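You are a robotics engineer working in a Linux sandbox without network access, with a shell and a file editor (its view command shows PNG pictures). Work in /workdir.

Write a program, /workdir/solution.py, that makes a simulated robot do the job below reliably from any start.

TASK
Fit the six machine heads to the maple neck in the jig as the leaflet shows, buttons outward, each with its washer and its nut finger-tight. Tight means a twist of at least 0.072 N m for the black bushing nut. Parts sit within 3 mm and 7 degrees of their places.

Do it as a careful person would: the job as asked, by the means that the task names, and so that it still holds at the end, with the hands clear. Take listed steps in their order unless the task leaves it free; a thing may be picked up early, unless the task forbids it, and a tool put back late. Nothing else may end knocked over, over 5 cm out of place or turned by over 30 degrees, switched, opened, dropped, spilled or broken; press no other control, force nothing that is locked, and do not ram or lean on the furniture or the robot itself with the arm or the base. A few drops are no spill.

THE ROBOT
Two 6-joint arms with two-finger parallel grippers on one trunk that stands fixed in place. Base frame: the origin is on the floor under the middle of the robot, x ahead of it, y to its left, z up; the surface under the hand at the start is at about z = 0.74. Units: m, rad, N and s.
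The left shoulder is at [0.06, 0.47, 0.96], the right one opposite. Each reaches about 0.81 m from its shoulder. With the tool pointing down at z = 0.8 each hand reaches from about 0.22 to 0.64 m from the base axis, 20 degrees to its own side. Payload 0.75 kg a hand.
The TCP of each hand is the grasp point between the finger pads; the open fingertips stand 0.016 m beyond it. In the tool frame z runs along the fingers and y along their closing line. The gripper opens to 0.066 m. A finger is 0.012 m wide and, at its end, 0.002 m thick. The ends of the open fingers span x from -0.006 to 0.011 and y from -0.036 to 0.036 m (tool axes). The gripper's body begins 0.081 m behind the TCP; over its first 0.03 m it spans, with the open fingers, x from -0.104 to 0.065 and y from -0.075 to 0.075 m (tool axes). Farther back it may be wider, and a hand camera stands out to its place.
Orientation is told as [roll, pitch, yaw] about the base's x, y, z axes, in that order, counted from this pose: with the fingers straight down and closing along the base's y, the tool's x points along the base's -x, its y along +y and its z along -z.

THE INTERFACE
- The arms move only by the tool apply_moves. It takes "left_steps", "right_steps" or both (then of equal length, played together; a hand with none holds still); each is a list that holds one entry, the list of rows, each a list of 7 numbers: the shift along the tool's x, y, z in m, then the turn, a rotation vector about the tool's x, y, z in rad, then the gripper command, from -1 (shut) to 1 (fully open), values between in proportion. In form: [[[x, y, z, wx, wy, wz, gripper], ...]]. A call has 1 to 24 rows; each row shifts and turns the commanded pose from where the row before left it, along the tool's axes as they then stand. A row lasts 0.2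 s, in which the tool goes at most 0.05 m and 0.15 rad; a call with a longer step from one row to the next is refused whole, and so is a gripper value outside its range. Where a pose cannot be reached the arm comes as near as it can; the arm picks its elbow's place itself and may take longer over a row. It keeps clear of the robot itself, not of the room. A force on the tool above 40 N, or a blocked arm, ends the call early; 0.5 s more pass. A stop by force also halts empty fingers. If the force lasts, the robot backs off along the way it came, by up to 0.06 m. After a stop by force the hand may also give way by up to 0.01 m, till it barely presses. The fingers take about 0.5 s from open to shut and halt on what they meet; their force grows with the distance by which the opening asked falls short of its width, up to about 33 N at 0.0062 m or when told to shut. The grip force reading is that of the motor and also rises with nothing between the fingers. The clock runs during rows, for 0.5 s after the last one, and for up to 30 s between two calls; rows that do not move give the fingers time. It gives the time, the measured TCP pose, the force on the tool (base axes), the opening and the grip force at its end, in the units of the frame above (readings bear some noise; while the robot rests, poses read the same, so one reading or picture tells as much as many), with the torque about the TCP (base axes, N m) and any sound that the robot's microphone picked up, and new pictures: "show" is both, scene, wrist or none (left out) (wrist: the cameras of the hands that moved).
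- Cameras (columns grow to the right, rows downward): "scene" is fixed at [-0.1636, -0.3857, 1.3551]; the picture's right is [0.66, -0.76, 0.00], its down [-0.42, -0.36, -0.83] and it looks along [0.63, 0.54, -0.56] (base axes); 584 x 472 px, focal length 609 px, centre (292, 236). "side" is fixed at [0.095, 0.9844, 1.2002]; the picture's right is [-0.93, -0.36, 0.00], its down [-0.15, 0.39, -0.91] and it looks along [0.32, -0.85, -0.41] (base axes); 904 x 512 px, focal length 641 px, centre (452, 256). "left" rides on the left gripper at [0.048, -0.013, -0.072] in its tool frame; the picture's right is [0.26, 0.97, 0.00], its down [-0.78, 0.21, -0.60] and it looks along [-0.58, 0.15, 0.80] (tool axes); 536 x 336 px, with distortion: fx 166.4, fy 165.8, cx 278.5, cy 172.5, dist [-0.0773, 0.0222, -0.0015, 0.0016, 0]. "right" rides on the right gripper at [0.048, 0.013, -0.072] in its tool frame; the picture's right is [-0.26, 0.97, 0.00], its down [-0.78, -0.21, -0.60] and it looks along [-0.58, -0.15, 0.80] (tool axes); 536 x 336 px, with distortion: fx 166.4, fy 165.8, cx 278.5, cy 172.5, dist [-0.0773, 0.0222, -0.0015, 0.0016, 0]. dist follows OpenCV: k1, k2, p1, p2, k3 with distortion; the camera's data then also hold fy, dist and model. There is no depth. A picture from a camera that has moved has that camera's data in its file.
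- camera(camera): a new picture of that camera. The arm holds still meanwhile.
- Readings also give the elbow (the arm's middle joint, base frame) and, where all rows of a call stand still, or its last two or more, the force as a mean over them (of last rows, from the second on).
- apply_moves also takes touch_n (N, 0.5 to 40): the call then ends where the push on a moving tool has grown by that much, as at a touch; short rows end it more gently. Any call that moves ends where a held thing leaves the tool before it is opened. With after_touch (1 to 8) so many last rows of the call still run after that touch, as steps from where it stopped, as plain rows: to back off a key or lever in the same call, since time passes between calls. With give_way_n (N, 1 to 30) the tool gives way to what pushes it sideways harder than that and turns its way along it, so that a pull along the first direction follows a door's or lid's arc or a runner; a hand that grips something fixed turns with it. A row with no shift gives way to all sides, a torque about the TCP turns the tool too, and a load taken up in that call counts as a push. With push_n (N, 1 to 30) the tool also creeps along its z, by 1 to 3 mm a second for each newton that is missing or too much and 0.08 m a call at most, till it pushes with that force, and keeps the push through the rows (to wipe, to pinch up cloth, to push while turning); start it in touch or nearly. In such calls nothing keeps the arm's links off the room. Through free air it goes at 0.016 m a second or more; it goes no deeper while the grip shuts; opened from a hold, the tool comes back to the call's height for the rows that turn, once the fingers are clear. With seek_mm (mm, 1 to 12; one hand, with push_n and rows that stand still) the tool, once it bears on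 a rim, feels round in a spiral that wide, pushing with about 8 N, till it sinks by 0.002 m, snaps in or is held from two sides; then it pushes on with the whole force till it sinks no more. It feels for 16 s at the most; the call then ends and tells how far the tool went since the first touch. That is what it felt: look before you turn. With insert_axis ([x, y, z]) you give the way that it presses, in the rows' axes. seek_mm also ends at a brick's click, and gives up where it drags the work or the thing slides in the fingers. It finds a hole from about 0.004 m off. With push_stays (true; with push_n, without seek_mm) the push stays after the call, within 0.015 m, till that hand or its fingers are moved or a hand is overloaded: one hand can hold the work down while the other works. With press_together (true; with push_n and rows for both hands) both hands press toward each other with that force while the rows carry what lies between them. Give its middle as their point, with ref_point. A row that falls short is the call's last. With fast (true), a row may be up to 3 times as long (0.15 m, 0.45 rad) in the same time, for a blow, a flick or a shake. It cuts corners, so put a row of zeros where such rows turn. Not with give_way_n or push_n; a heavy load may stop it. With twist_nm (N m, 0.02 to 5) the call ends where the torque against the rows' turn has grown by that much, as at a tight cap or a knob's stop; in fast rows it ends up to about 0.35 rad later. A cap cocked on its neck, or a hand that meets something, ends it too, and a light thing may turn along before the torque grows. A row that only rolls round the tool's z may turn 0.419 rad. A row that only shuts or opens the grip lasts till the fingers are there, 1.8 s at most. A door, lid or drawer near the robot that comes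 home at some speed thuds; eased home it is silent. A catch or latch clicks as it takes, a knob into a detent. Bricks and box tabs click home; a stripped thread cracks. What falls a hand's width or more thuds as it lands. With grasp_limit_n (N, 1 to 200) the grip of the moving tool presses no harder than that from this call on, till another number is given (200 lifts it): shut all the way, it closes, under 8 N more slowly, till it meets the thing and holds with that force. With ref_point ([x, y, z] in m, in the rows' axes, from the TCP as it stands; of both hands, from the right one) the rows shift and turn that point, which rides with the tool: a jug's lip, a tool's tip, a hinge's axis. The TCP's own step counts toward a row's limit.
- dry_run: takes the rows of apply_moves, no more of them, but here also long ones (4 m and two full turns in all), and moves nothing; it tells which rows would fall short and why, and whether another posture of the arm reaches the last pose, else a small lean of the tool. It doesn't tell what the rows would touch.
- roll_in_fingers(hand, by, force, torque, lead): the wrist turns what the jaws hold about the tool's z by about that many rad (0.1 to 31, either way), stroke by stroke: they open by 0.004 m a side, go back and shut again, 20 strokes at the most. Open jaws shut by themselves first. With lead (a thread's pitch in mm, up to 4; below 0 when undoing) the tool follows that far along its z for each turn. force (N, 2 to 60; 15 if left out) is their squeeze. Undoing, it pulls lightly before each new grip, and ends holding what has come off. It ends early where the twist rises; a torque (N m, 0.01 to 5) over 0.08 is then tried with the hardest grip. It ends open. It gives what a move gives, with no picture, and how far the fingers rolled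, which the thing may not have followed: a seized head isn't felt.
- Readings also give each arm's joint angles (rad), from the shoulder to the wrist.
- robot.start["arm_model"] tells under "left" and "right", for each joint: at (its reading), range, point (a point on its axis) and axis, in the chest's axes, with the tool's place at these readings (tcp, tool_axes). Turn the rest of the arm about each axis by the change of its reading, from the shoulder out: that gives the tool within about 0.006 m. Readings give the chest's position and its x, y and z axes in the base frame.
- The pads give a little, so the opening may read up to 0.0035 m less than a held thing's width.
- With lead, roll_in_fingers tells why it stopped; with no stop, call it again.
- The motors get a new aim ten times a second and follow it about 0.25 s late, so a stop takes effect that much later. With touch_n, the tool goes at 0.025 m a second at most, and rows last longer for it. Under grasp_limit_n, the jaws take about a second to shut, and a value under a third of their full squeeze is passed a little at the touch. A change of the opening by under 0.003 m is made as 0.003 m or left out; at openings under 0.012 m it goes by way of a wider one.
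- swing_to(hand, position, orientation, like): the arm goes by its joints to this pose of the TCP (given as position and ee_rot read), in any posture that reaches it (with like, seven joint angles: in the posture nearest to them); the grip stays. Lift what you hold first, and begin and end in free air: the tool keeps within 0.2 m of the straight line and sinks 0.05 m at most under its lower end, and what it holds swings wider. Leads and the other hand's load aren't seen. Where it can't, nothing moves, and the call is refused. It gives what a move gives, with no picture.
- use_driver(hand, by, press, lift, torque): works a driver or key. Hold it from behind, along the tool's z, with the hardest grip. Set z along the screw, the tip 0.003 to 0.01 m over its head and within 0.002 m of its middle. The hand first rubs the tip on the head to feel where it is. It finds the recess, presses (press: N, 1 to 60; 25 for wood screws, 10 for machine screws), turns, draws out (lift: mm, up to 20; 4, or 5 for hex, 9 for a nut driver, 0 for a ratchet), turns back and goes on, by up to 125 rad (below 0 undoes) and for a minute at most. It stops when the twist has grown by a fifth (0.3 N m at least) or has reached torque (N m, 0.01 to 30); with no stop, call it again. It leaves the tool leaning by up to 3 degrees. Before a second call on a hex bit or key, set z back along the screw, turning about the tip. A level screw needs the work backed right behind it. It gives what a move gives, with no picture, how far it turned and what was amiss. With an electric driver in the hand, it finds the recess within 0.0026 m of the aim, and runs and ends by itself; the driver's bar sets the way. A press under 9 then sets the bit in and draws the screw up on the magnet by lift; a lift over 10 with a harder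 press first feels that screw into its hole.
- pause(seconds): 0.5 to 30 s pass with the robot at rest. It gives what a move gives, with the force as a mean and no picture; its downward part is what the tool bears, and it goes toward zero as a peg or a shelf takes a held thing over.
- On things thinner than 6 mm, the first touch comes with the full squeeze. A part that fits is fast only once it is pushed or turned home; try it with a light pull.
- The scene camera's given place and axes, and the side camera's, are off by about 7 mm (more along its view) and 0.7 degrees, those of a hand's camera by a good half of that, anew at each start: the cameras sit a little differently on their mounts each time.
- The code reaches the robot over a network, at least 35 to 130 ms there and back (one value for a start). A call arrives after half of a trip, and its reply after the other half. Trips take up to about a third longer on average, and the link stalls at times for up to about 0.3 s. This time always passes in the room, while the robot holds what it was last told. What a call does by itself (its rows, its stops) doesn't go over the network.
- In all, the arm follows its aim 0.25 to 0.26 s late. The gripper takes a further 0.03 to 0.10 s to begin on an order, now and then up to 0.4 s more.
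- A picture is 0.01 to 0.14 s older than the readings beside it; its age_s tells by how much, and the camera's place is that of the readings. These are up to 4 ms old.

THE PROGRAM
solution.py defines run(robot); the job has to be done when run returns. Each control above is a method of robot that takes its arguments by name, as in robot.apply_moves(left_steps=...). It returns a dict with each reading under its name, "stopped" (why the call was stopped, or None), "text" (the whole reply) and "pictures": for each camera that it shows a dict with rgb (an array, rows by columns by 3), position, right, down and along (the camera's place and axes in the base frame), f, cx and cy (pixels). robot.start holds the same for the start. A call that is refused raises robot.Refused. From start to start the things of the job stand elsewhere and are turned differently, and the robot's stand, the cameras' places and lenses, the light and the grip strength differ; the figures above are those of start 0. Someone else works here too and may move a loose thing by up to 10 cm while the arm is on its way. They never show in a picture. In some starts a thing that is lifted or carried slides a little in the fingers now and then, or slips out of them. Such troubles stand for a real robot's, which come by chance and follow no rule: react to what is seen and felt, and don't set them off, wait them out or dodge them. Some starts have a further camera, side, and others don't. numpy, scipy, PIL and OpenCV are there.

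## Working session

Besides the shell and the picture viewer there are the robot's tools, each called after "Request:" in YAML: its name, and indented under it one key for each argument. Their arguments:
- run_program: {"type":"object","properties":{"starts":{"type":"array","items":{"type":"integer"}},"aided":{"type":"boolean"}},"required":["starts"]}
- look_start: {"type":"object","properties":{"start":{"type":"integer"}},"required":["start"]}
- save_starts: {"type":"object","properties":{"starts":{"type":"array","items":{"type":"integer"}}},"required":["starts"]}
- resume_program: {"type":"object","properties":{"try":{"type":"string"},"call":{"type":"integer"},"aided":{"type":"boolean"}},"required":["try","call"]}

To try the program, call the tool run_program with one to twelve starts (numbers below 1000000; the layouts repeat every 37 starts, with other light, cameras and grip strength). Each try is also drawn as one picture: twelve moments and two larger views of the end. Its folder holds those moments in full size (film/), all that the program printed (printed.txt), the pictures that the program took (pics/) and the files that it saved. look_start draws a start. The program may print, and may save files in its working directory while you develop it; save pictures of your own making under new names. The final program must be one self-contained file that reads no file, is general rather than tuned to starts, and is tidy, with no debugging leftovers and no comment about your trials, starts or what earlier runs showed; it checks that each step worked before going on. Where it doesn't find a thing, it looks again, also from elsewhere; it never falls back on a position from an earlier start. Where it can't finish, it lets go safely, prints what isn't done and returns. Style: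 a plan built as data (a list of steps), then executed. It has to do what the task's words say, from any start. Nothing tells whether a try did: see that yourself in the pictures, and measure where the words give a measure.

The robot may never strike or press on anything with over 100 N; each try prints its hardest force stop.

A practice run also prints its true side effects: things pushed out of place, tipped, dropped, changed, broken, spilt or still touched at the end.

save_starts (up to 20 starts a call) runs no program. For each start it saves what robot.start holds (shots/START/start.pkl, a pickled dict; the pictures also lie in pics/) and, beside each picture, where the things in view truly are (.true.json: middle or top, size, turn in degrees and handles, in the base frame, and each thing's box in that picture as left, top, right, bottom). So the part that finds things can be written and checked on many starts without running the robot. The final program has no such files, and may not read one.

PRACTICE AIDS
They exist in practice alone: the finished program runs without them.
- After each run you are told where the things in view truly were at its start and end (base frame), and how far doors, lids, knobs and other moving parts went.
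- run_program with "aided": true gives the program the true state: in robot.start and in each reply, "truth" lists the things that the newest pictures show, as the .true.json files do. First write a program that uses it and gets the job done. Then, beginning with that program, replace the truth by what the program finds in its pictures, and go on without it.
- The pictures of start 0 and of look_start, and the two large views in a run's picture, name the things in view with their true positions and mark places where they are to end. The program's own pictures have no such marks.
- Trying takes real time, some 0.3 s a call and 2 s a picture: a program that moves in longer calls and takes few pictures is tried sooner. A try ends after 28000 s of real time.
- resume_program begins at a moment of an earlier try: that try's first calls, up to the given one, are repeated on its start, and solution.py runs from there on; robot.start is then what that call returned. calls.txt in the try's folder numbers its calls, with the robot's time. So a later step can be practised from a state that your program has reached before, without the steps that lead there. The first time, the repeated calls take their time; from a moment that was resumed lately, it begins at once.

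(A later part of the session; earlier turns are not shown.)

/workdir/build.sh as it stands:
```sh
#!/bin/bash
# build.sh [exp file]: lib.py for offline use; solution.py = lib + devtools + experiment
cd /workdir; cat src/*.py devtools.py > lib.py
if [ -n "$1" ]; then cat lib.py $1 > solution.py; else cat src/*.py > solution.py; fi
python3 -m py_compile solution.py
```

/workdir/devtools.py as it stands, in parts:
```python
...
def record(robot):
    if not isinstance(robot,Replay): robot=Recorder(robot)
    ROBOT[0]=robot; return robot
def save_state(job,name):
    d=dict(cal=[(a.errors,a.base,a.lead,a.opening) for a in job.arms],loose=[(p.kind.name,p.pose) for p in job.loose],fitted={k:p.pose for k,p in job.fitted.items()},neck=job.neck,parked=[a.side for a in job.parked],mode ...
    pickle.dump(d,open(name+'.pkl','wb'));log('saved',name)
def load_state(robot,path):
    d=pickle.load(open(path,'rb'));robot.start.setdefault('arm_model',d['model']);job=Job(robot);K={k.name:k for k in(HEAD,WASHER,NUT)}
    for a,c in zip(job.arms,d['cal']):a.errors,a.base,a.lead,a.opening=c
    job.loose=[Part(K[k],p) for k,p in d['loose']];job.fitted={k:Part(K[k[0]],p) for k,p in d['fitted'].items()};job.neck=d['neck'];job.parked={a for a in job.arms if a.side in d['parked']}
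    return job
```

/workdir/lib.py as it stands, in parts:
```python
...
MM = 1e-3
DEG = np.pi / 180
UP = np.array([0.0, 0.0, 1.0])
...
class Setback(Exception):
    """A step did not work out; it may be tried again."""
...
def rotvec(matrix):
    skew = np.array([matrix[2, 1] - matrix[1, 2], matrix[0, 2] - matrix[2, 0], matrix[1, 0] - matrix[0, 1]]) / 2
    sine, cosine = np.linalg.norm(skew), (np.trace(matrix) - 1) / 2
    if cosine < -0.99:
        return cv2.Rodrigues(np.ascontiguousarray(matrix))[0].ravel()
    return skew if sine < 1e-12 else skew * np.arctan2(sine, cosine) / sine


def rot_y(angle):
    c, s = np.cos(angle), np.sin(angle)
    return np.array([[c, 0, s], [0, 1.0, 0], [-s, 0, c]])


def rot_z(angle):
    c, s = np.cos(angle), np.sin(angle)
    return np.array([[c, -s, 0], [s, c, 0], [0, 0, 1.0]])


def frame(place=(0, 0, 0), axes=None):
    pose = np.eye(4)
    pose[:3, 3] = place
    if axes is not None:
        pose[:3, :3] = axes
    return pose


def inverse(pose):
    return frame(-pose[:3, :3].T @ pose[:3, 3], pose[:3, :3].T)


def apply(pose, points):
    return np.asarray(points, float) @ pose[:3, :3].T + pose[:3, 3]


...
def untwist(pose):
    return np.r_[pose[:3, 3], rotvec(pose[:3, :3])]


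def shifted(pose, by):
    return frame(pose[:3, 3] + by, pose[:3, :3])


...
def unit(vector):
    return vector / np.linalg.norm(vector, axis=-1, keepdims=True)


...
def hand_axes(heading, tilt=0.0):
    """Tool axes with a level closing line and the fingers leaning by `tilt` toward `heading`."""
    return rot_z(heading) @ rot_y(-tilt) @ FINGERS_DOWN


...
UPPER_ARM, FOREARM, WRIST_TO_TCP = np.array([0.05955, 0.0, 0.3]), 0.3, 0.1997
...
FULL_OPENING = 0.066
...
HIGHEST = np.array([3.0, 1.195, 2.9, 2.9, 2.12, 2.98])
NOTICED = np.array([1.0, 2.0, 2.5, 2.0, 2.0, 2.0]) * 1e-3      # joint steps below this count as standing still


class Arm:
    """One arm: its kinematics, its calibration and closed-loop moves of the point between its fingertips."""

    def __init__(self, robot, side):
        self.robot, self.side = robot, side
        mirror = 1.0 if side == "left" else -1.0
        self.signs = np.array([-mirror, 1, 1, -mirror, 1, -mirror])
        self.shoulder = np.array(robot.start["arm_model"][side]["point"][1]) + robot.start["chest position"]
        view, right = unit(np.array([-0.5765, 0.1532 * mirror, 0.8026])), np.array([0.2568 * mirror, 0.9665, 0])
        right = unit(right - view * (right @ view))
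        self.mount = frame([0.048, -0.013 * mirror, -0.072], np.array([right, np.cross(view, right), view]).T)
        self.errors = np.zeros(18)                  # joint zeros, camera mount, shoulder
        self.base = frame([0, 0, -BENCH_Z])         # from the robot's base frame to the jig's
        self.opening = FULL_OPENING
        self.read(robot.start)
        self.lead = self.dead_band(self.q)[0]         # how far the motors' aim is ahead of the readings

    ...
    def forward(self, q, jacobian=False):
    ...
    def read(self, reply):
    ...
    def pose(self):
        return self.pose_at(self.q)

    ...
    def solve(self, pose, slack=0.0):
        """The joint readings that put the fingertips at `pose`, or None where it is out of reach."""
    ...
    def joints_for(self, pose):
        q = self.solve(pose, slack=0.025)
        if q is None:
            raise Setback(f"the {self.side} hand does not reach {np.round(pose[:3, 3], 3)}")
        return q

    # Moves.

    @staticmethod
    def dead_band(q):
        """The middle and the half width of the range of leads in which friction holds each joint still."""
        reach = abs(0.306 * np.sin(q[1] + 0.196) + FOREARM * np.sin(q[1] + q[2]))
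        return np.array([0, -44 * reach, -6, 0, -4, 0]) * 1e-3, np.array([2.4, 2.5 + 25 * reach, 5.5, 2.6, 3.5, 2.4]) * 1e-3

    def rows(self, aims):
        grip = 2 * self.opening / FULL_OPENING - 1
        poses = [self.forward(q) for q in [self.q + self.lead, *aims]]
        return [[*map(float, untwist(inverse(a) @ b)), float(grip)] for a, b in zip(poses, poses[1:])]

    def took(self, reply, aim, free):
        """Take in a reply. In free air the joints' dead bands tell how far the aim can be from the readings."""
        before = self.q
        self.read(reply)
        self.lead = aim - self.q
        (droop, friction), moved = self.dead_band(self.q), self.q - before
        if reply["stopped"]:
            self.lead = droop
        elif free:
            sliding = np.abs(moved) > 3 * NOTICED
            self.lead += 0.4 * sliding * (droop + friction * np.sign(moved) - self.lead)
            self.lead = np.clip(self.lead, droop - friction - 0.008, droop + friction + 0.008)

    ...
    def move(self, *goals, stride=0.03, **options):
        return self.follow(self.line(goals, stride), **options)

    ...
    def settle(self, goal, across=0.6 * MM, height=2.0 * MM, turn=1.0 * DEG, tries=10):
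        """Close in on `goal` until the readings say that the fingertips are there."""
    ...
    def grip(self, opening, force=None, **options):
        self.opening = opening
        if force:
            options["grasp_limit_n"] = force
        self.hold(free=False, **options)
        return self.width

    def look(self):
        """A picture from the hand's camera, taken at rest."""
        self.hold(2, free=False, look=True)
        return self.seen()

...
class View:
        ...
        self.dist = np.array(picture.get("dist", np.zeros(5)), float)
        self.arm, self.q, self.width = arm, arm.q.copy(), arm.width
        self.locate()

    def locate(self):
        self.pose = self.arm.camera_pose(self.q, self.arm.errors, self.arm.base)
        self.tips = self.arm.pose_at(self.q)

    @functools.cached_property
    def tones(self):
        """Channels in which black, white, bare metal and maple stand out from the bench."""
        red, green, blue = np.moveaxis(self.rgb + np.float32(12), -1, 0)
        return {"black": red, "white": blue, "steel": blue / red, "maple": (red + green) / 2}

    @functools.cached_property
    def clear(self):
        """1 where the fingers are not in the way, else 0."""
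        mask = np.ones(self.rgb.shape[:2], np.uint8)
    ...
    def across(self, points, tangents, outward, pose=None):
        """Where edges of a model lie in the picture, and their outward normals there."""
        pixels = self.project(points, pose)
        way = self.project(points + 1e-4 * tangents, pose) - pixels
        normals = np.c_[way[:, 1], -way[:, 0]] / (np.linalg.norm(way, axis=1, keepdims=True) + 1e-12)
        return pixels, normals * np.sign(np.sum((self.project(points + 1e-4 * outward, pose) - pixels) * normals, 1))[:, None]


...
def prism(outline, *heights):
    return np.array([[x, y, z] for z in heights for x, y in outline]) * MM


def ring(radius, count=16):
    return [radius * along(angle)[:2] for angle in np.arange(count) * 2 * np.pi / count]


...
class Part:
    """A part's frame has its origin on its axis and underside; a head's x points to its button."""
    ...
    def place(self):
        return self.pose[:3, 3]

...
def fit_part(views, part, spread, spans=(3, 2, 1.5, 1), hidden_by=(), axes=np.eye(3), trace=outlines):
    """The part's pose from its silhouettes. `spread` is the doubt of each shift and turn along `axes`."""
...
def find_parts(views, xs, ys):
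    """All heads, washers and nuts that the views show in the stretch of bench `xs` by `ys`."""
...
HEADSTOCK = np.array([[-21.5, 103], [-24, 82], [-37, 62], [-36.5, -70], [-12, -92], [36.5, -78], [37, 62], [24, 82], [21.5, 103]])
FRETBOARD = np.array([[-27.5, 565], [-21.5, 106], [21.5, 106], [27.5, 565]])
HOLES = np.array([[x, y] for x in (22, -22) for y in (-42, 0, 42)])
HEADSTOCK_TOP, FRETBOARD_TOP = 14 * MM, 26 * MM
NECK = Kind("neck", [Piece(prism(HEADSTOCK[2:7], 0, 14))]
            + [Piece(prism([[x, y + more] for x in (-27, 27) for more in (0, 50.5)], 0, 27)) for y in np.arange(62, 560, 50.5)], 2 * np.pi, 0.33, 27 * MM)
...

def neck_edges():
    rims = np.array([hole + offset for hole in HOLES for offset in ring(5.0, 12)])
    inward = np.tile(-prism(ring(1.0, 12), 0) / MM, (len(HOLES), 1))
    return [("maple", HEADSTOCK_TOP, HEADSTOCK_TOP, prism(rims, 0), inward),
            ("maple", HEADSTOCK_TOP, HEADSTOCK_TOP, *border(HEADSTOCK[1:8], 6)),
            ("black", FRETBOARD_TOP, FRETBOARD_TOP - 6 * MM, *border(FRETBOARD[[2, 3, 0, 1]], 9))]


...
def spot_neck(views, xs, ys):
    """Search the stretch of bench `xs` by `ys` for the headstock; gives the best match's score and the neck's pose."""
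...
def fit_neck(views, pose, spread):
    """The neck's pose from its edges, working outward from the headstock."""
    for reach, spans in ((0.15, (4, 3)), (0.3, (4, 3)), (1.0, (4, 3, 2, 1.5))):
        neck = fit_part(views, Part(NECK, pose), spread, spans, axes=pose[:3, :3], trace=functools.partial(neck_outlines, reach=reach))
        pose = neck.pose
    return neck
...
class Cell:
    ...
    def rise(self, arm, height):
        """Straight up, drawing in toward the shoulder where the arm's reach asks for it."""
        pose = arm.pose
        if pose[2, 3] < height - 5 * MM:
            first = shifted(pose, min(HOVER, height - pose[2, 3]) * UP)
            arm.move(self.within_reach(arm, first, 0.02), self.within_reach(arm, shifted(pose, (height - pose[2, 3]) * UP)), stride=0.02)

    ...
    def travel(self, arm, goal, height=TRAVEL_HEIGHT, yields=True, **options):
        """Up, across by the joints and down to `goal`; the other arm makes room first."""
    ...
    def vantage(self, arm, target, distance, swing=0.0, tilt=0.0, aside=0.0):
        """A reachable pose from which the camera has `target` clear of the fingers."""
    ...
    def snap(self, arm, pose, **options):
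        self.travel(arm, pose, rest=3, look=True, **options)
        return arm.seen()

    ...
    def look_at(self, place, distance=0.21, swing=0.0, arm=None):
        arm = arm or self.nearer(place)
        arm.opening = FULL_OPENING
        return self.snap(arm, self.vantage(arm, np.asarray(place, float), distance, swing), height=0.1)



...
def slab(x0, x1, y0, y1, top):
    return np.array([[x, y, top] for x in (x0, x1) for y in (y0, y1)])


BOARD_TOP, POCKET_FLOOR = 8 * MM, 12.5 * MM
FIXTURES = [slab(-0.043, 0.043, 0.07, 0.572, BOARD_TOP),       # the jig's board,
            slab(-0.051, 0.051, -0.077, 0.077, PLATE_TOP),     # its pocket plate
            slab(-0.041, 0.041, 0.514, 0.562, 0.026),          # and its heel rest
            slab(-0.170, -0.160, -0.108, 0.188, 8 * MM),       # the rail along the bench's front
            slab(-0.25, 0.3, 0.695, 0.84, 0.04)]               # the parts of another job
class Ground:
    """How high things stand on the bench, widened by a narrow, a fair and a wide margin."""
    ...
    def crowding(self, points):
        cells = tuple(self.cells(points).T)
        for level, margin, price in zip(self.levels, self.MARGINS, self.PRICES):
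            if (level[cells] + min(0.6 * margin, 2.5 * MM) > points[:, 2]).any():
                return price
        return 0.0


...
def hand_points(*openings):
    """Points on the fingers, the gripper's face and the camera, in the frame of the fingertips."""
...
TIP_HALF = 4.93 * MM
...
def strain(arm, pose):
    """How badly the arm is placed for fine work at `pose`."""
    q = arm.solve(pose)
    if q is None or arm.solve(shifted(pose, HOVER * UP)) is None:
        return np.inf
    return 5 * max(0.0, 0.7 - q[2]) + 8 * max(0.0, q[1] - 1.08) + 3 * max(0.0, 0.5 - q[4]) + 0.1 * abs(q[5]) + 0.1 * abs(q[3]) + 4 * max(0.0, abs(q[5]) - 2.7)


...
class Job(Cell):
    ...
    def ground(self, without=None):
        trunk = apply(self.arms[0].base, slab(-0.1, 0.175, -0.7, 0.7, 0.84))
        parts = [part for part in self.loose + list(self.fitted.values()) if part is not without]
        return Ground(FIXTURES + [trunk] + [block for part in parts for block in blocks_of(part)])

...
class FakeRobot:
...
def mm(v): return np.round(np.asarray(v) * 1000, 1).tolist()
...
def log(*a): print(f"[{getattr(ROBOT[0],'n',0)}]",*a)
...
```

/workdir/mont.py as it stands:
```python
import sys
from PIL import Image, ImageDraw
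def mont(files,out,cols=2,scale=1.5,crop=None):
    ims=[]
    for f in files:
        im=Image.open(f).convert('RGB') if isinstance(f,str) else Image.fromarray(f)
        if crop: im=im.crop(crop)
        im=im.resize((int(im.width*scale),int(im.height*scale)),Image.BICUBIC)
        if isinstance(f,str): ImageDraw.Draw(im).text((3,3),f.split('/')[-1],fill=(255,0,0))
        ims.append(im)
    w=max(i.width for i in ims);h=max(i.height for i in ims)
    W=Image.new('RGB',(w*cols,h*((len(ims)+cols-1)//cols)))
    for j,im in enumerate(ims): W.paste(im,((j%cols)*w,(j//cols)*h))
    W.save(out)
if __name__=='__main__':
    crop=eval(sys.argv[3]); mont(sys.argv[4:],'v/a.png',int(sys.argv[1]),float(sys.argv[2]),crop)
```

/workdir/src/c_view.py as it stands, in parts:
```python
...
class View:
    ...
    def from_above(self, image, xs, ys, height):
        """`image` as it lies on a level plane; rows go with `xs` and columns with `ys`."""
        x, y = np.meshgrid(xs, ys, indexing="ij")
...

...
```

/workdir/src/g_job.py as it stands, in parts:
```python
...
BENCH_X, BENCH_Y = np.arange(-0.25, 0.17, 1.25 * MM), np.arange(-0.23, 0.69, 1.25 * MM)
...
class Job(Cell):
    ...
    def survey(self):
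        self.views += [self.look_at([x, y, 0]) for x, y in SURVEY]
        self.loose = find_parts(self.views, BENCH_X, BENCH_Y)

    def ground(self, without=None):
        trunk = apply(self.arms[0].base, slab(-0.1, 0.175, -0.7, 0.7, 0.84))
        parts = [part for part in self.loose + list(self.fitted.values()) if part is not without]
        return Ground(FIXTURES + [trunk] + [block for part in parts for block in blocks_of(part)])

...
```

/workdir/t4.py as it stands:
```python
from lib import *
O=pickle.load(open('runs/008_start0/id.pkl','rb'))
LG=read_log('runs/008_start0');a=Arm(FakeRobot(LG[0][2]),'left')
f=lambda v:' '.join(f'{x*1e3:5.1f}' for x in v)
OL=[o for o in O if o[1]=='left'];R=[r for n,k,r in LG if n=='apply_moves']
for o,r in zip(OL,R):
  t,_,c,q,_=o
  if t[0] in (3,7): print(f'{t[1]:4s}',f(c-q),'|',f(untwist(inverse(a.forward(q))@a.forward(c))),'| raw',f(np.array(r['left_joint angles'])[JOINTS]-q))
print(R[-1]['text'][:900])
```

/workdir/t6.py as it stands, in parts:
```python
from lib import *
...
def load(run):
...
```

View /workdir/v/a.png

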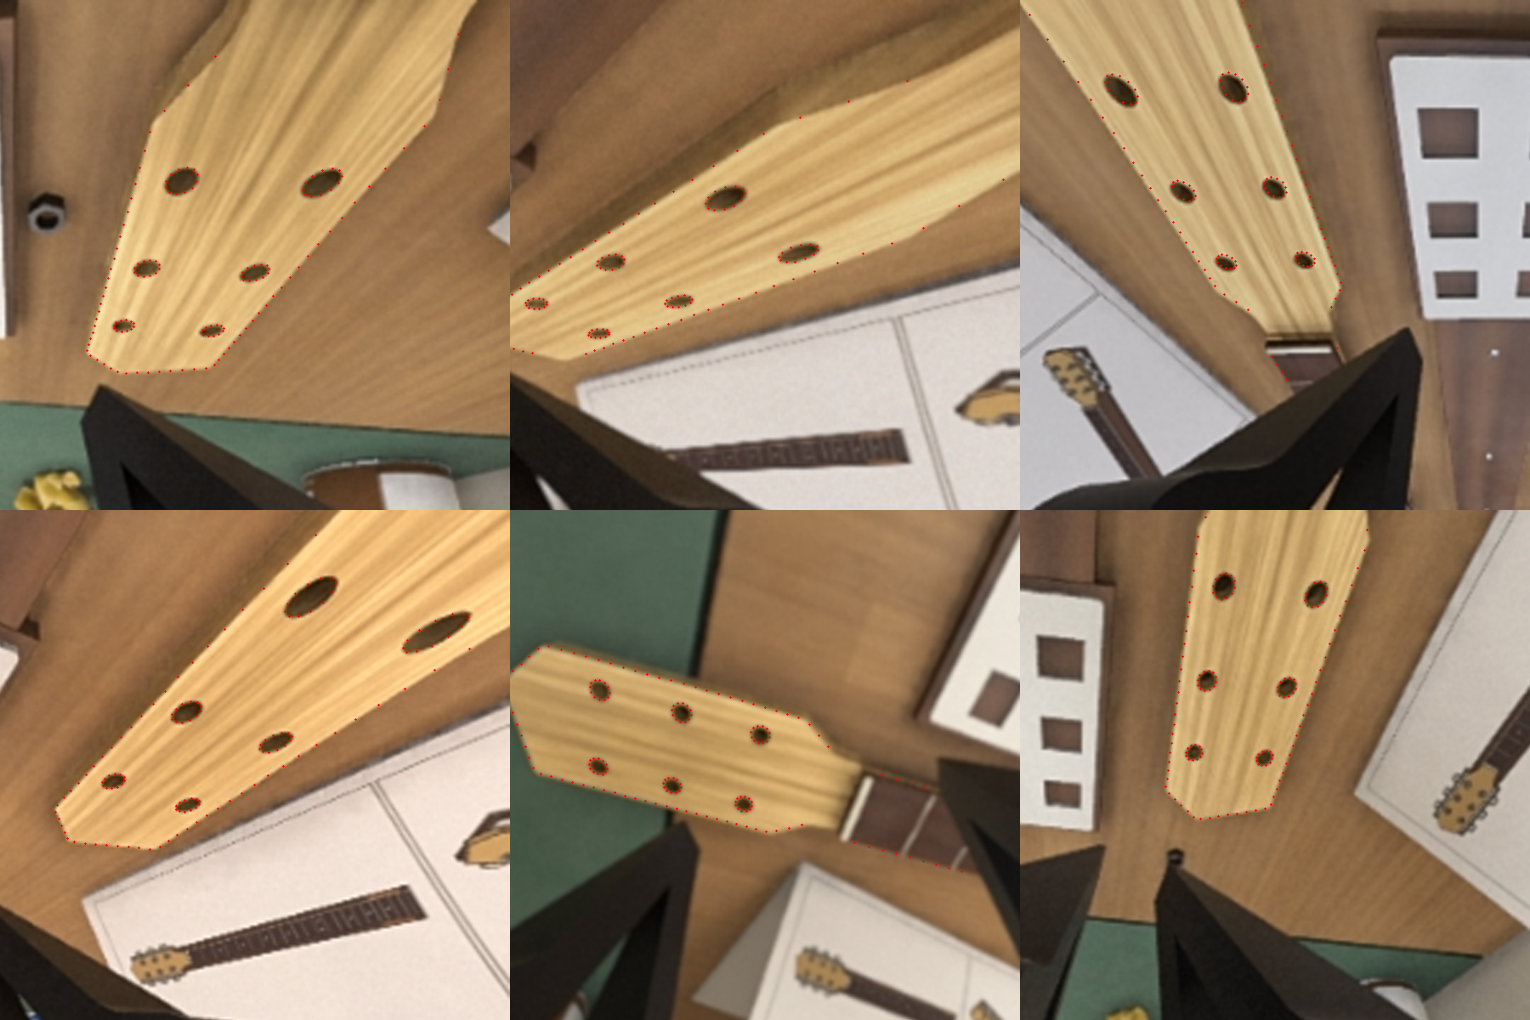

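```bash
cd /workdir && cat > t9b.py <<'E'
from t6 import *
ims=[]
for run in sys.argv[1:]:
    V,base,T=load(run);xs=np.arange(-.2,.25,.001);ys=np.arange(.42,.85,.001)
    G=np.stack(np.meshgrid(xs,ys,[0.],indexing='ij'),-1)[:,:,0];best=np.zeros(G.shape[:2]);im=np.zeros(G.shape,np.uint8)
    for v in V:
        r=v.pose[:3,3]-G;m=r[...,2]/(r*r).sum(-1)*(v.from_above(v.clear,xs,ys,.004)>0)*(-r@v.pose[:3,2]>.02)*(1+.5*(V.index(v)>=16))
        k=m>best;im[k]=v.from_above(v.rgb,xs,ys,.004)[k];best=np.maximum(best,m)
    for y in np.arange(.5,.81,.1):im[::5,int((y-ys[0])*1000)]=255
    for x in np.arange(-.1,.21,.1):im[int((x-xs[0])*1000),::5]=255
    ims.append(im[::-1,::-1])
mont(ims,'v/a.png',3,1.1)
E
python3 t9b.py runs/010_start0 runs/009_start{7,23,12,26,32}
```

```text
(no output)
```

View /workdir/v/a.png

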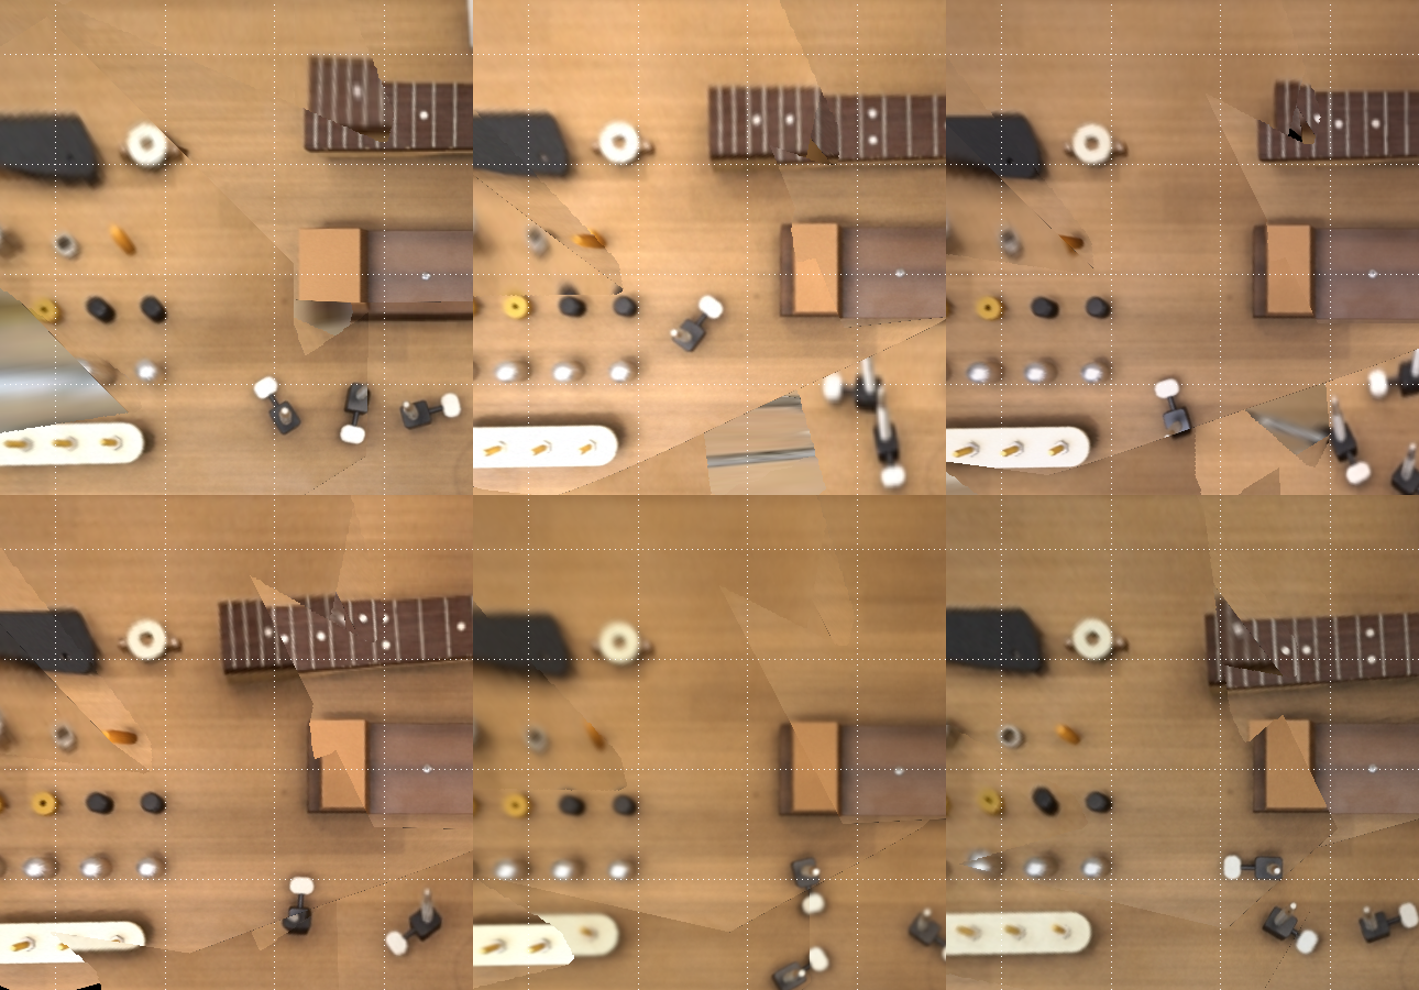

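```bash
cd /workdir && python3 - <<'E'
s=open('src/d_partsneck.py').read()
s=s.replace("FRETBOARD = np.array([[-27.5, 565], [-21.5, 106], [21.5, 106], [27.5, 565]])","FRETBOARD = np.array([[-27.5, 570], [-21, 106], [21, 106], [27.5, 570]])\nDOTS = np.array([[0, 753 - 648 * 1.0297 / 2 ** (fret / 12)] for fret in (3, 5, 7, 9, 15, 17, 19, 21)])")
s=s.replace('''    rims = np.array([hole + offset for hole in HOLES for offset in ring(5.0, 12)])
    inward = np.tile(-prism(ring(1.0, 12), 0) / MM, (len(HOLES), 1))
    return [("maple", HEADSTOCK_TOP, HEADSTOCK_TOP, prism(rims, 0), inward),
''','''    def circles(centres, radius, way):
        points = prism([centre + offset for centre in centres for offset in ring(radius, 12)], 0)
        return points, np.tile(prism(ring(way / MM, 12), 0), (len(centres), 1))

    return [("maple", HEADSTOCK_TOP, HEADSTOCK_TOP, *circles(HOLES, 5.0, -1)),
            ("white", FRETBOARD_TOP, FRETBOARD_TOP, *circles(DOTS, 3.0, 1)),
''')
s=s.replace("def neck_edges():","@functools.cache\ndef neck_edges():")
s+='''

NECK_TIP, NECK_BALANCE, NECK_WEIGHT = -0.092, 0.265, 6.3


def lying(point, toward, at=0.0):
    """The neck's pose with its underside running from `point`, which lies `at` along it, toward `toward`."""
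    length = unit(np.subtract(toward, point))
    width = unit(np.cross(length, UP))
    return frame(point - at * length, np.array([width, length, np.cross(width, length)]).T)
'''
open('src/d_partsneck.py','w').write(s)

s=open('src/b_arm.py').read()
s=s.replace('''        self.opening = FULL_OPENING
        self.read(robot.start)
        self.lead = self.dead_band(self.q)[0]         # how''','''        self.opening, self.load = FULL_OPENING, 0.0
        self.read(robot.start)
        self.lead = self.dead_band(self.q)[0]       # how''')
s=s.replace('''    @staticmethod
    def dead_band(q):
        """The middle and the half width of the range of leads in which friction holds each joint still."""
        reach = abs(0.306 * np.sin(q[1] + 0.196) + FOREARM * np.sin(q[1] + q[2]))
        return np.array([0, -44 * reach, -6, 0, -4, 0]) * 1e-3, np.array([2.4, 2.5 + 25 * reach, 5.5, 2.6, 3.5, 2.4]) * 1e-3
''','''    def dead_band(self, q):
        """The middle and the half width of the range of leads in which friction holds each joint still."""
        reach, load = wrist_reach(q), self.load
        return (np.array([0, -44 * reach - 2.0 * load, -6 - 0.9 * load, 0, -4, 0]) * 1e-3,
                np.array([2.4, 2.5 + 25 * reach + 0.7 * load, 5.5, 2.6, 3.5, 2.4]) * 1e-3)

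    def efforts(self):
        """The torques of the first three motors beyond the arm's own weight, from the force reading."""
        slopes, lever = self.forward(self.q, True), -WRIST_TO_TCP * self.forward(self.q)[:3, 2]
        force = self.reply.get(self.side + "_mean force") if not self.reply.get("stopped") else None
        return (slopes[:3].T + np.cross(slopes[3:].T, lever))[:3] @ (force or self.reply[self.side + "_ft_force"])
''')
s=s.replace('''            self.lead = droop
        elif free:''','''            self.lead = droop - np.r_[self.efforts() / STIFFNESS, 0, 0, 0] + self.load * np.array([0, 2.0, 0.9, 0, 0, 0]) * 1e-3
        elif free:''')
s=s.replace('''

class Arm:''','''STIFFNESS = 170.0                                              # N m per rad of lead, for the first three joints


def wrist_reach(q):
    return abs(0.306 * np.sin(q[1] + 0.196) + FOREARM * np.sin(q[1] + q[2]))


class Arm:''').replace('standing still\nSTIFFNESS','standing still\nSTIFFNESS').replace('standing stillSTIFFNESS','standing still\nSTIFFNESS')
open('src/b_arm.py','w').write(s)

s=open('src/f_plan.py').read()
s=s.replace("BOARD_TOP, POCKET_FLOOR = 8 * MM, 12.5 * MM","BOARD_TOP, POCKET_FLOOR, REST_TOP, REST_FRONT, REST_BACK = 8 * MM, 12 * MM, 24 * MM, 0.515, 0.56")
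s=s.replace("slab(-0.041, 0.041, 0.514, 0.562, 0.026), ","slab(-0.041, 0.041, REST_FRONT, REST_BACK, REST_TOP), ")
s+='''

def neck_hold(spot, pitch, roll):
    """The fingertips' pose on the neck, in its frame: leaning by `pitch` toward the headstock and by `roll` across."""
    height = max(9 * MM, 1.5 * MM + 32 * MM * np.sin(roll) + TIP_HALF * np.sin(pitch))
    return frame([(19 * MM - height) * np.tan(roll), spot, height], rot_y(-roll) @ hand_axes(-np.pi / 2, pitch))


def best_hold(arm, ground, spots, pitches, course):
    """The hold that suits all of the neck's `course`: (pose, where along the neck it is propped, whether it rises)."""
    def cost(spot, pitch, roll):
        hold, total = neck_hold(spot, pitch, roll), 0.5 * pitch + 6 * roll ** 2 + roll
        for pose, prop, rises in course:
            tips = pose @ hold
            q = arm.solve(tips)
            if q is None:
                return np.inf
            torque = 15 * wrist_reach(q) + borne(spot, prop) * np.hypot(*(tips[:3, 3] - arm.root)[:2])
            total += (min(strain(arm, tips), 6) + min(ground.crowding(apply(tips, hand_points(0.05))), 30)) / len(course)
            total += 2 * max(0.0, torque - (10.6 if rises else 11.6)) ** 2
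        return total

    options = itertools.product(spots, pitches * DEG, np.arange(0, 25, 3) * DEG)
    price, choice = min((cost(*option), option) for option in options)
    if price == np.inf:
        raise Setback("the neck is out of reach")
    log('hold', round(price, 2), choice[0], round(choice[1] / DEG), round(choice[2] / DEG))
    return neck_hold(*choice)


def borne(spot, prop):
    """The part of the neck's weight that a hand at `spot` bears while the neck is propped at `prop`."""
    return NECK_WEIGHT * (NECK_BALANCE - prop) / (spot - prop)


NECK_SHIFT, HEEL_LANE, OVER_POSTS = 0.12, 0.095, 0.076


def heel_course(neck):
    """The neck's way while its heel is drawn along the jig and laid on the rest; the headstock trails on the bench."""
    length = 0.6
    tip = apply(neck, [0, NECK_TIP, 0]) * [1, 1, 0]
    heel, end = apply(neck, [0, NECK_TIP + length, 0]) * [1, 1, 0], NECK_SHIFT + NECK_TIP + length - 0.012
    beside = max(heel[1], end - 0.035)
    course = [(neck, NECK_TIP, False)]
    for goal in np.array([[min(heel[0], HEEL_LANE + 0.02), heel[1], 0.008], [HEEL_LANE, beside, 0.010], [HEEL_LANE, beside, 0.048],
                          [-0.018, end, 0.048], [-0.018, end, 0.027]]):
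        for point in np.linspace(heel, goal, 12):
            tip = (point - length * unit(point - tip)) * [1, 1, 0]
        course.append((lying(tip, goal, NECK_TIP), NECK_TIP, goal[2] > 0.04))
        heel = goal
    return course


def headstock_course(neck):
    """The neck's way from beside the plate to over the posts, while its heel slides on the rest."""
    x, y, z = neck[:3, 3]
    prop = apply(neck, [0, (REST_BACK - y) / neck[1, 1], 0]) * [1, 1, 0] + REST_TOP * UP
    out = max(x, 0.094)
    return [(neck, REST_FRONT - y, False), (lying([out, y, z + 2 * MM], prop + 2 * MM * UP), REST_FRONT - y, False),
            (lying([out, y, OVER_POSTS], prop), REST_BACK - y, True), (lying([0, y, OVER_POSTS], prop), REST_BACK - y, True),
            (lying([0, 0, OVER_POSTS], [0, REST_BACK, REST_TOP]), REST_BACK, False)]
'''
open('src/f_plan.py','w').write(s)
E
sed -n 8,16p src/b_arm.py; ./build.sh exp.py; cat > t15.py <<'E'
from lib import *
import json
J=np.load('v/jigs.npy');S=pickle.load(open('shots/0/start.pkl','rb'));G=Ground(FIXTURES)
for s in [0,7,9,17,23,25,27,36,26,24,32,1,6,33]:
    n=[t for t in json.load(open(f'shots/{s}/pics/000_scene.true.json'))['things'] if 'neck' in t['name']][0]
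    j={25:[.56,0],27:[.565,0],7:[.6135,-.044]}.get(s,J[s]);a=Arm(FakeRobot(S),'left');a.base=frame([-j[0],-j[1],-.74])
    N=a.base@frame([*n['centre'][:2],.74],rot_z((n['yaw']+90)*DEG))@frame([0,-.239,0]);print(s,mm(N[:2,3]));t=time.time()
    for k,(c,sp,pi) in enumerate([(heel_course(N),(.44,.48,.52),np.arange(0,41,8)),(None,(.16,.19,.22),np.arange(20,41,5))]):
        c=c or headstock_course(last)
        try:h=best_hold(a,G,sp,pi,c)
        except Setback as e:print(e);last=c[-1][0];continue
        last=c[-1][0];print('   ',[round(float(15*wrist_reach(a.solve(p@h))+borne(h[1,3],pr)*np.hypot(*((p@h)[:3,3]-a.root)[:2])),1) for p,pr,_ in c],mm(last[:3,3]),round(time.time()-t,1))
E
python3 t15.py
```

```text
HIGHEST = np.array([3.0, 1.195, 2.9, 2.9, 2.12, 2.98])
NOTICED = np.array([1.0, 2.0, 2.5, 2.0, 2.0, 2.0]) * 1e-3      # joint steps below this count as standing still
STIFFNESS = 170.0                                              # N m per rad of lead, for the first three joints


def wrist_reach(q):
    return abs(0.306 * np.sin(q[1] + 0.196) + FOREARM * np.sin(q[1] + q[2]))


0 [139.0, -23.0]
[0] hold 0.14 0.44 0 0
    [10.4, 10.0, 9.5, 9.5, 7.6, 7.6] [103.3, 123.2, 4.1] 0.3
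[0] hold 0.36 0.16 20 0
    [8.9, 8.9, 8.9, 7.9, 9.5] [0.0, 0.0, 76.0] 0.4
7 [124.7, 61.0]
[0] hold 1.96 0.52 0 24
    [11.3, 11.3, 10.9, 10.9, 8.9, 8.9] [97.3, 121.8, 4.1] 0.0
[0] hold 1.29 0.16 40 12
    [10.8, 10.8, 10.9, 10.2, 11.4] [0.0, 0.0, 76.0] 0.2
9 [128.0, -51.0]
[0] hold 0.92 0.48 0 12
    [11.2, 11.0, 11.0, 11.0, 9.2, 9.3] [95.6, 121.4, 4.1] 0.1
[0] hold 0.37 0.16 20 0
    [10.1, 10.1, 10.3, 9.4, 10.3] [0.0, 0.0, 76.0] 0.3
17 [105.3, -15.9]
[0] hold 0.72 0.52 0 9
    [10.8, 10.8, 11.0, 11.0, 9.0, 9.0] [82.4, 118.6, 4.1] 0.2
[0] hold 0.55 0.16 25 3
    [10.6, 10.7, 10.8, 10.0, 11.4] [0.0, 0.0, 76.0] 0.4
23 [118.2, -6.0]
[0] hold 0.76 0.52 0 12
    [11.1, 11.1, 10.8, 10.8, 8.7, 8.7] [91.0, 120.4, 4.1] 0.2
[0] hold 0.77 0.16 40 3
    [10.7, 10.7, 10.8, 10.2, 11.6] [0.0, 0.0, 76.0] 0.3
25 [119.8, -23.0]
[0] hold 0.71 0.52 0 12
    [11.1, 10.9, 10.7, 10.7, 8.8, 8.8] [90.0, 120.1, 4.1] 0.1
[0] hold 0.35 0.16 20 0
    [10.4, 10.5, 10.5, 9.7, 10.9] [0.0, 0.0, 76.0] 0.3
27 [132.2, -10.0]
[0] hold 0.75 0.52 0 12
    [11.1, 11.0, 10.8, 10.8, 8.9, 8.9] [100.4, 122.5, 4.1] 0.1
[0] hold 0.37 0.16 20 0
    [10.6, 10.6, 10.7, 9.8, 11.0] [0.0, 0.0, 76.0] 0.3
36 [128.0, -44.0]
[0] hold 0.67 0.52 0 12
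    [11.0, 10.8, 10.7, 10.7, 8.8, 8.8] [95.7, 121.4, 4.1] 0.1
[0] hold 0.36 0.16 20 0
    [10.4, 10.4, 10.5, 9.6, 10.8] [0.0, 0.0, 76.0] 0.3
26 [111.3, -202.9]
[0] hold 0.14 0.44 0 0
    [10.8, 10.8, 9.5, 9.5, 7.7, 7.6] [83.2, 118.7, 4.1] 0.2
[0] hold 0.36 0.16 20 0
    [8.8, 8.9, 8.9, 8.0, 9.5] [0.0, 0.0, 76.0] 0.4
24 [125.7, 7.1]
[0] hold 0.14 0.44 0 0
    [9.6, 9.1, 8.6, 8.6, 6.6, 6.6] [93.3, 120.9, 4.1] 0.2
[0] hold 0.35 0.16 20 0
    [8.4, 8.4, 8.3, 7.5, 9.4] [0.0, 0.0, 76.0] 0.4
32 [130.5, 40.3]
[0] hold 0.17 0.44 0 0
    [9.7, 9.7, 9.7, 9.7, 8.0, 8.0] [103.0, 123.2, 4.1] 0.2
[0] hold 0.39 0.16 20 0
    [8.4, 8.4, 8.5, 7.5, 8.6] [0.0, 0.0, 76.0] 0.4
1 [166.8, -11.0]
[0] hold 0.15 0.44 0 0
    [10.5, 9.5, 9.1, 9.1, 7.3, 7.3] [120.7, 127.8, 4.1] 0.2
[0] hold 0.37 0.16 20 0
    [8.4, 8.4, 8.4, 7.3, 8.8] [0.0, 0.0, 76.0] 0.4
6 [135.0, -44.0]
[0] hold 0.32 0.52 0 6
    [10.9, 10.5, 10.0, 10.0, 7.9, 7.9] [100.1, 122.4, 4.1] 0.2
[0] hold 0.33 0.16 20 0
    [10.4, 10.4, 10.4, 9.5, 11.3] [0.0, 0.0, 76.0] 0.4
33 [147.5, -117.7]
[0] hold 0.15 0.48 0 0
    [11.0, 10.9, 10.3, 10.3, 8.4, 8.4] [107.3, 124.2, 4.1] 0.2
[0] hold 0.36 0.16 20 0
    [9.7, 9.7, 9.7, 8.7, 10.1] [0.0, 0.0, 76.0] 0.4
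```

```bash
cd /workdir && cat > src/h_neck.py <<'E'

    # The neck is too heavy for an outstretched arm, so one end of it always stays propped.

    def find_neck(self, views):
        score, pose = spot_neck(views, np.arange(-0.07, 0.33, 2 * MM), np.arange(-0.4, 0.4, 2 * MM))
        if score > 0.6:
            tip, prop = apply(pose, [[0, NECK_TIP, 0], [0, (REST_FRONT - pose[1, 3]) / pose[1, 1], 0]])
            propped = abs(prop[0]) < 0.045
            neck = fit_neck(views, lying(tip, prop + REST_TOP * propped * UP, NECK_TIP), np.r_[5 * MM, 5 * MM, 2 * MM, 0.005, 0.01, 0.05])
            log('neck', round(score, 2), mm(untwist(neck.pose)), round(neck.quality, 2))
            if neck.quality > 0.6:
                self.neck = neck
                return
        raise Setback("the neck is not in sight")

    def look_for_neck(self):
        self.find_neck([self.look_at(apply(self.neck.pose, [-0.02, 0.03, 0]), 0.22, arm=self.arms[0] if self.neck.place[1] > -0.03 else None)])

    def grasp_neck(self, arm, hold):
        arm.opening = FULL_OPENING
        view = self.snap(arm, shifted(self.neck.pose @ hold, 0.045 * UP))
        seen = fit_part([view], self.neck, np.r_[5 * MM, 5 * MM, 2 * MM, 0.002, 0.002, 0.01], (8, 6, 4, 3, 2), axes=self.neck.pose[:3, :3], trace=neck_outlines)
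        log('hover', mm(untwist(inverse(self.neck.pose @ frame(hold[:3, 3])) @ seen.pose @ frame(hold[:3, 3]))), round(seen.quality, 2))
        if seen.quality < 0.5:
            raise Setback("the neck is not where it was")
        self.neck.pose = shifted(self.neck.pose, (seen.pose @ hold - self.neck.pose @ hold)[:3, 3] * [1, 1, 0.5])
        goal = self.neck.pose @ hold
        for height in (25 * MM, 8 * MM):
            arm.move(shifted(goal, height * UP), stride=0.005)
        arm.move(goal, stride=0.002, free=False)
        width = arm.grip(0.0, force=200)
        log('gripped', mm(width), mm(arm.pose[:3, 3] - goal[:3, 3]))
        if not 0.036 < width < 0.06:
            self.release_neck(arm)
            raise Setback("the fingers missed the neck")

    def carry_neck(self, arm, hold, course, stride=0.008):
        for pose, prop, _ in course:
            arm.load = borne(hold[1, 3], prop)
            stopped = arm.move(pose @ hold, stride=stride)
            log('  carried', mm(arm.pose[:3, 3] - (pose @ hold)[:3, 3]), mm(rotvec(arm.pose[:3, :3] @ (pose @ hold)[:3, :3].T)), np.round(arm.efforts(), 1), round(np.linalg.norm(arm.reply['left_ft_force'])), mm(arm.width), stopped)
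            if stopped or np.linalg.norm((arm.pose - pose @ hold)[:3, 3]) > 0.012 or arm.width < 0.036:
                raise Setback("the neck did not follow")

    def release_neck(self, arm):
        arm.load = 0.0
        arm.move(arm.pose)
        arm.grip(FULL_OPENING)
        self.rise(arm, 0.1)

    def rest_heel(self):
        arm = self.arms[0]
        self.look_for_neck()
        hold = best_hold(arm, self.ground(without=self.neck), (0.44, 0.48, 0.52), np.arange(0, 41, 8), heel_course(self.neck.pose))
        self.grasp_neck(arm, hold)
        course = heel_course(self.neck.pose)
        self.carry_neck(arm, hold, course[1:])
        self.neck.pose = course[-1][0]
        self.release_neck(arm)
        self.look_for_neck()

    def watch_headstock(self, eye, guess):
        view = eye.look()
        spread = np.r_[8 * MM, 8 * MM, 8 * MM, 0.01, 0.03, 0.03]
        starts = [shifted(guess, np.array([x, y, 0]) * MM) for x in (0, -4, 4) for y in (0, -4, 4)]
        best = Part(NECK, guess)
        for start in starts:
            seen = fit_part([view], Part(NECK, start), spread, (5, 4, 3, 2, 1.5), trace=functools.partial(neck_outlines, reach=0.15))
            best = max(best, seen, key=lambda part: part.quality)
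            if best.quality > 0.8:
                break
        log('  seen', mm(untwist(best.pose)), 'expected', mm(best.place - guess[:3, 3]), round(best.quality, 2))
        if best.quality < 0.6:
            raise Setback("the headstock is not in sight")
        return best.pose

    def lower_neck(self):
        arm, eye = self.arms
        course = headstock_course(self.neck.pose)
        hold = best_hold(arm, self.ground(without=self.neck), (0.17, 0.2, 0.23), np.arange(20, 41, 5), course)
        self.grasp_neck(arm, hold)
        course = headstock_course(self.neck.pose)
        hold = inverse(self.neck.pose) @ arm.pose
        eye.opening = FULL_OPENING
        self.travel(eye, self.vantage(eye, np.array([0.01, 0.0, 0.075]), 0.17, -0.5, aside=0.3), height=0.15, yields=False)
        for pose, prop, rises in course[1:]:
            self.carry_neck(arm, hold, [(pose, prop, rises)])
            if rises:
                hold = inverse(self.watch_headstock(eye, arm.pose @ inverse(hold))) @ arm.pose
        save_state(self, 'over')
        for height in (0.07, 0.066, 0.066, 0.056, 0.05, 0.04, 0.03, 0.021):
            seen = self.watch_headstock(eye, arm.pose @ inverse(hold))
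            hold = inverse(seen) @ arm.pose
            heel = apply(seen, [0, REST_BACK, 0])
            goal = lying([0, 0, height], [heel[0], REST_BACK, REST_TOP]) @ hold
            arm.move(goal, stride=0.003, free=height > 0.06)
            if height > 0.06:
                arm.settle(goal, across=0.6 * MM, turn=0.5 * DEG, tries=4)
            log(height, 'heel', mm(heel), mm(arm.pose[:3, 3] - goal[:3, 3]), np.round(arm.efforts(), 1), arm.reply['stopped'])
        self.watch_headstock(eye, arm.pose @ inverse(hold))
        self.release_neck(arm)
        self.neck.pose = self.watch_headstock(eye, frame(REST_TOP * UP))
E
python3 - <<'E'
s=open('/workdir/src/g_job.py').read()
s=s.replace("parts = [part for part in self.loose + list(self.fitted.values()) if part is not without]","parts = [part for part in [*self.loose, *self.fitted.values(), self.neck] if part and part is not without]")
s=s.replace("        self.loose = find_parts(self.views, BENCH_X, BENCH_Y)\n","        self.loose = find_parts(self.views, BENCH_X, BENCH_Y)\n        self.find_neck(self.views)\n")
open('/workdir/src/g_job.py','w').write(s)
s=open('/workdir/devtools.py').read()
s=s.replace("neck=job.neck,parked","neck=job.neck and job.neck.pose,parked").replace("job.neck=d['neck']","job.neck=None if d['neck'] is None else Part(NECK,d['neck'])")
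open('/workdir/devtools.py','w').write(s)
E
cat > exp.py <<'E'
def run(robot):
    j=load_state(record(robot),'/workdir/runs/011_start0/heads.pkl')
    j.neck=Part(NECK,frame([.128,-.014,0]))
    try:
        j.rest_heel();save_state(j,'rested');robot.camera(camera='side')
        j.lower_neck();save_state(j,'lowered')
    except Setback as e:log('SETBACK',e)
    robot.camera(camera='side')
E
./build.sh exp.py
```

```text
(no output)
```

Request:
resume_program:
  try: "011_start0"
  call: 215

```text
start 0: the program ran to its end; ended at 601 s after 64 calls; force stops 0; side effects: none; picture: runs/016_start0/film.png
truly, at the start (base frame, m): maple guitar neck middle [0.592, 0.18, 0.753], turned -90.0 degrees; black machine head middle [0.371, 0.18, 0.763], turned -167.0 degrees; steel washer middle [0.286, 0.175, 0.741], turned 82.0 degrees; black machine head middle [0.343, 0.553, 0.763], turned -58.0 degrees; steel washer middle [0.332, 0.098, 0.741], turned 90.0 degrees; black machine head middle [0.335, 0.483, 0.763], turned 79.0 degrees; steel washer middle [0.37, -0.048, 0.741], turned 105.0 degrees; black machine head middle [0.323, 0.3, 0.763], turned -69.0 degrees; steel washer middle [0.372, -0.113, 0.741], turned 55.0 degrees; black machine head middle [0.337, 0.412, 0.763], turned -165.0 degrees; steel washer middle [0.281, 0.013, 0.741], turned 95.0 degrees; black machine head middle [0.373, 0.043, 0.763], turned 131.0 degrees; steel washer middle [0.314, -0.106, 0.741], turned 92.0 degrees; black bushing nut middle [0.328, 0.155, 0.743], turned -115.0 degrees; black bushing nut middle [0.383, 0.237, 0.743], turned -56.0 degrees; black bushing nut middle [0.381, 0.106, 0.743], turned 37.0 degrees
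truly, at the end (base frame, m): maple guitar neck middle [0.463, 0.193, 0.778], turned -90.0 degrees; black machine head middle [0.5, -0.087, 0.775], turned -90.0 degrees; steel washer middle [0.286, 0.175, 0.741], turned 82.0 degrees; black machine head middle [0.425, -0.045, 0.775], turned 90.0 degrees; steel washer middle [0.332, 0.098, 0.741], turned 90.0 degrees; black machine head middle [0.5, -0.045, 0.775], turned -90.0 degrees; steel washer middle [0.37, -0.048, 0.741], turned 105.0 degrees; black machine head middle [0.425, -0.003, 0.775], turned 89.0 degrees; steel washer middle [0.372, -0.113, 0.741], turned 55.0 degrees; black machine head middle [0.425, -0.087, 0.775], turned 90.0 degrees; steel washer middle [0.281, 0.013, 0.741], turned 95.0 degrees; black machine head middle [0.5, -0.004, 0.775], turned -90.0 degrees; steel washer middle [0.314, -0.106, 0.741], turned 92.0 degrees; black bushing nut middle [0.328, 0.155, 0.743], turned -115.0 degrees; black bushing nut middle [0.383, 0.237, 0.743], turned -56.0 degrees; black bushing nut middle [0.381, 0.106, 0.743], turned 37.0 degrees
-1.2, -0.2, -2.2]
[11]   carried [1.2, -0.1, -1.0] [0.4, -1.8, -5.3] [ 0.2  4.8 -0.1] 19 50.0 None
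[12]   carried [-0.0, 0.3, 0.4] [1.8, -1.7, -7.9] [ 0.3  4.8 -0.1] 18 50.0 None
[13]   carried [-1.3, -1.4, -0.6] [2.8, 1.0, -6.4] [-0.   5.1  2.3] 10 50.0 None
[14]   carried [2.0, -0.2, 0.7] [-0.9, -0.3, -4.1] [ 0.4  4.  -0. ] 13 50.0 None
[15]   carried [-0.0, 0.7, 0.7] [1.6, 0.6, -0.9] [ 0.5 -0.2 -0.2] 1 50.0 None
[20] neck 0.7 [97.1, 122.9, 4.7, 51.4, 17.6, 230.5] 0.95
[20] saved rested
[20] hold 0.37 0.17 20 0
[22] hover [-0.3, 1.2, 0.0, -1.6, 0.4, 1.9] 0.96
[26] gripped 44.3 [-0.7, 0.3, -1.9]
[29]   carried [0.7, -0.3, -0.1] [4.5, 5.7, 2.6] [-0.3  4.1 -0.3] 15 44.3 None
[30]   carried [0.7, 1.5, -1.9] [11.6, 4.8, 0.8] [0.3 4.8 0.2] 15 44.3 None
[31]   seen [96.5, 124.4, 71.3, -104.2, -11.9, 232.0] expected [-0.8, -1.0, -0.7] 0.71
[32]   carried [-0.1, -0.8, 0.3] [-2.3, -5.0, -6.6] [0.  4.3 0.4] 13 44.3 None
[33]   seen [-2.3, 123.4, 76.0, -120.2, 10.4, -0.2] expected [-1.0, 0.1, -0.7] 0.97
[34]   carried [-1.3, 1.8, -0.7] [-1.7, 0.6, 5.0] [0.  0.1 2.2] 11 44.3 None
[34] saved over
[35]   seen [1.2, 1.2, 75.5, -89.1, -0.5, 9.3] expected [1.6, -0.6, -0.1] 0.89
[40] 0.07 heel [-4.0, 558.9, 25.7] [0.3, -0.4, 0.8] [0.2 5.  1.6] None
[41]   seen [-0.2, -0.4, 70.9, -79.7, 0.5, 6.7] expected [-0.3, -0.0, 0.8] 0.92
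[44] 0.066 heel [-4.0, 557.8, 26.3] [0.2, -0.4, 0.9] [-0.3  0.2  0.4] None
[45]   seen [-0.9, -0.3, 65.8, -72.8, -5.2, 3.4] expected [-0.6, 0.0, -1.7] 0.88
[47] 0.066 heel [-2.7, 558.2, 25.0] [-0.0, -0.1, -0.6] [-0.   1.2  0.5] None
[48]   seen [0.2, 0.1, 65.0, -69.4, -5.3, 6.5] expected [0.2, 0.2, -0.2] 0.89
[49] 0.056 heel [-3.3, 558.7, 26.2] [0.1, -0.0, -0.2] [0.2 0.2 2.1] None
[50]   seen [0.1, -0.3, 54.9, -48.9, 2.5, 5.7] expected [0.1, -0.3, -0.9] 0.89
[51] 0.05 heel [-3.2, 559.0, 27.5] [-0.2, -0.9, 1.0] [0.1 0.2 0.1] None
[52]   seen [-0.2, -0.7, 49.3, -39.1, 0.6, 4.8] expected [0.2, 0.1, -1.5] 0.93
[53] 0.04 heel [-2.9, 558.8, 27.4] [-1.3, 1.2, -1.2] [0.2 0.2 1.5] None
[54]   seen [-0.8, 1.1, 38.2, -24.2, -0.8, 6.7] expected [0.3, -0.1, 0.1] 0.79
[55] 0.03 heel [-4.5, 561.0, 24.6] [-0.1, 0.8, -0.2] [-0.1  0.4  1.9] None
[56]   seen [0.5, 0.7, 30.3, -7.6, -5.7, 8.7] expected [0.5, -0.0, 0.8] 0.83
[57] 0.021 heel [-4.4, 560.7, 26.0] [2.6, -0.8, 4.3] [-0.4 -2.3  1.3] None
[58]   seen [1.7, -1.3, 25.6, 6.8, -8.7, 3.9] expected [-0.7, -0.4, -0.5] 0.77
[62]   seen [1.5, -1.3, 25.8, 5.7, -14.7, 3.9] expected [1.5, -1.3, 1.8] 0.77
[62] saved lowered
```

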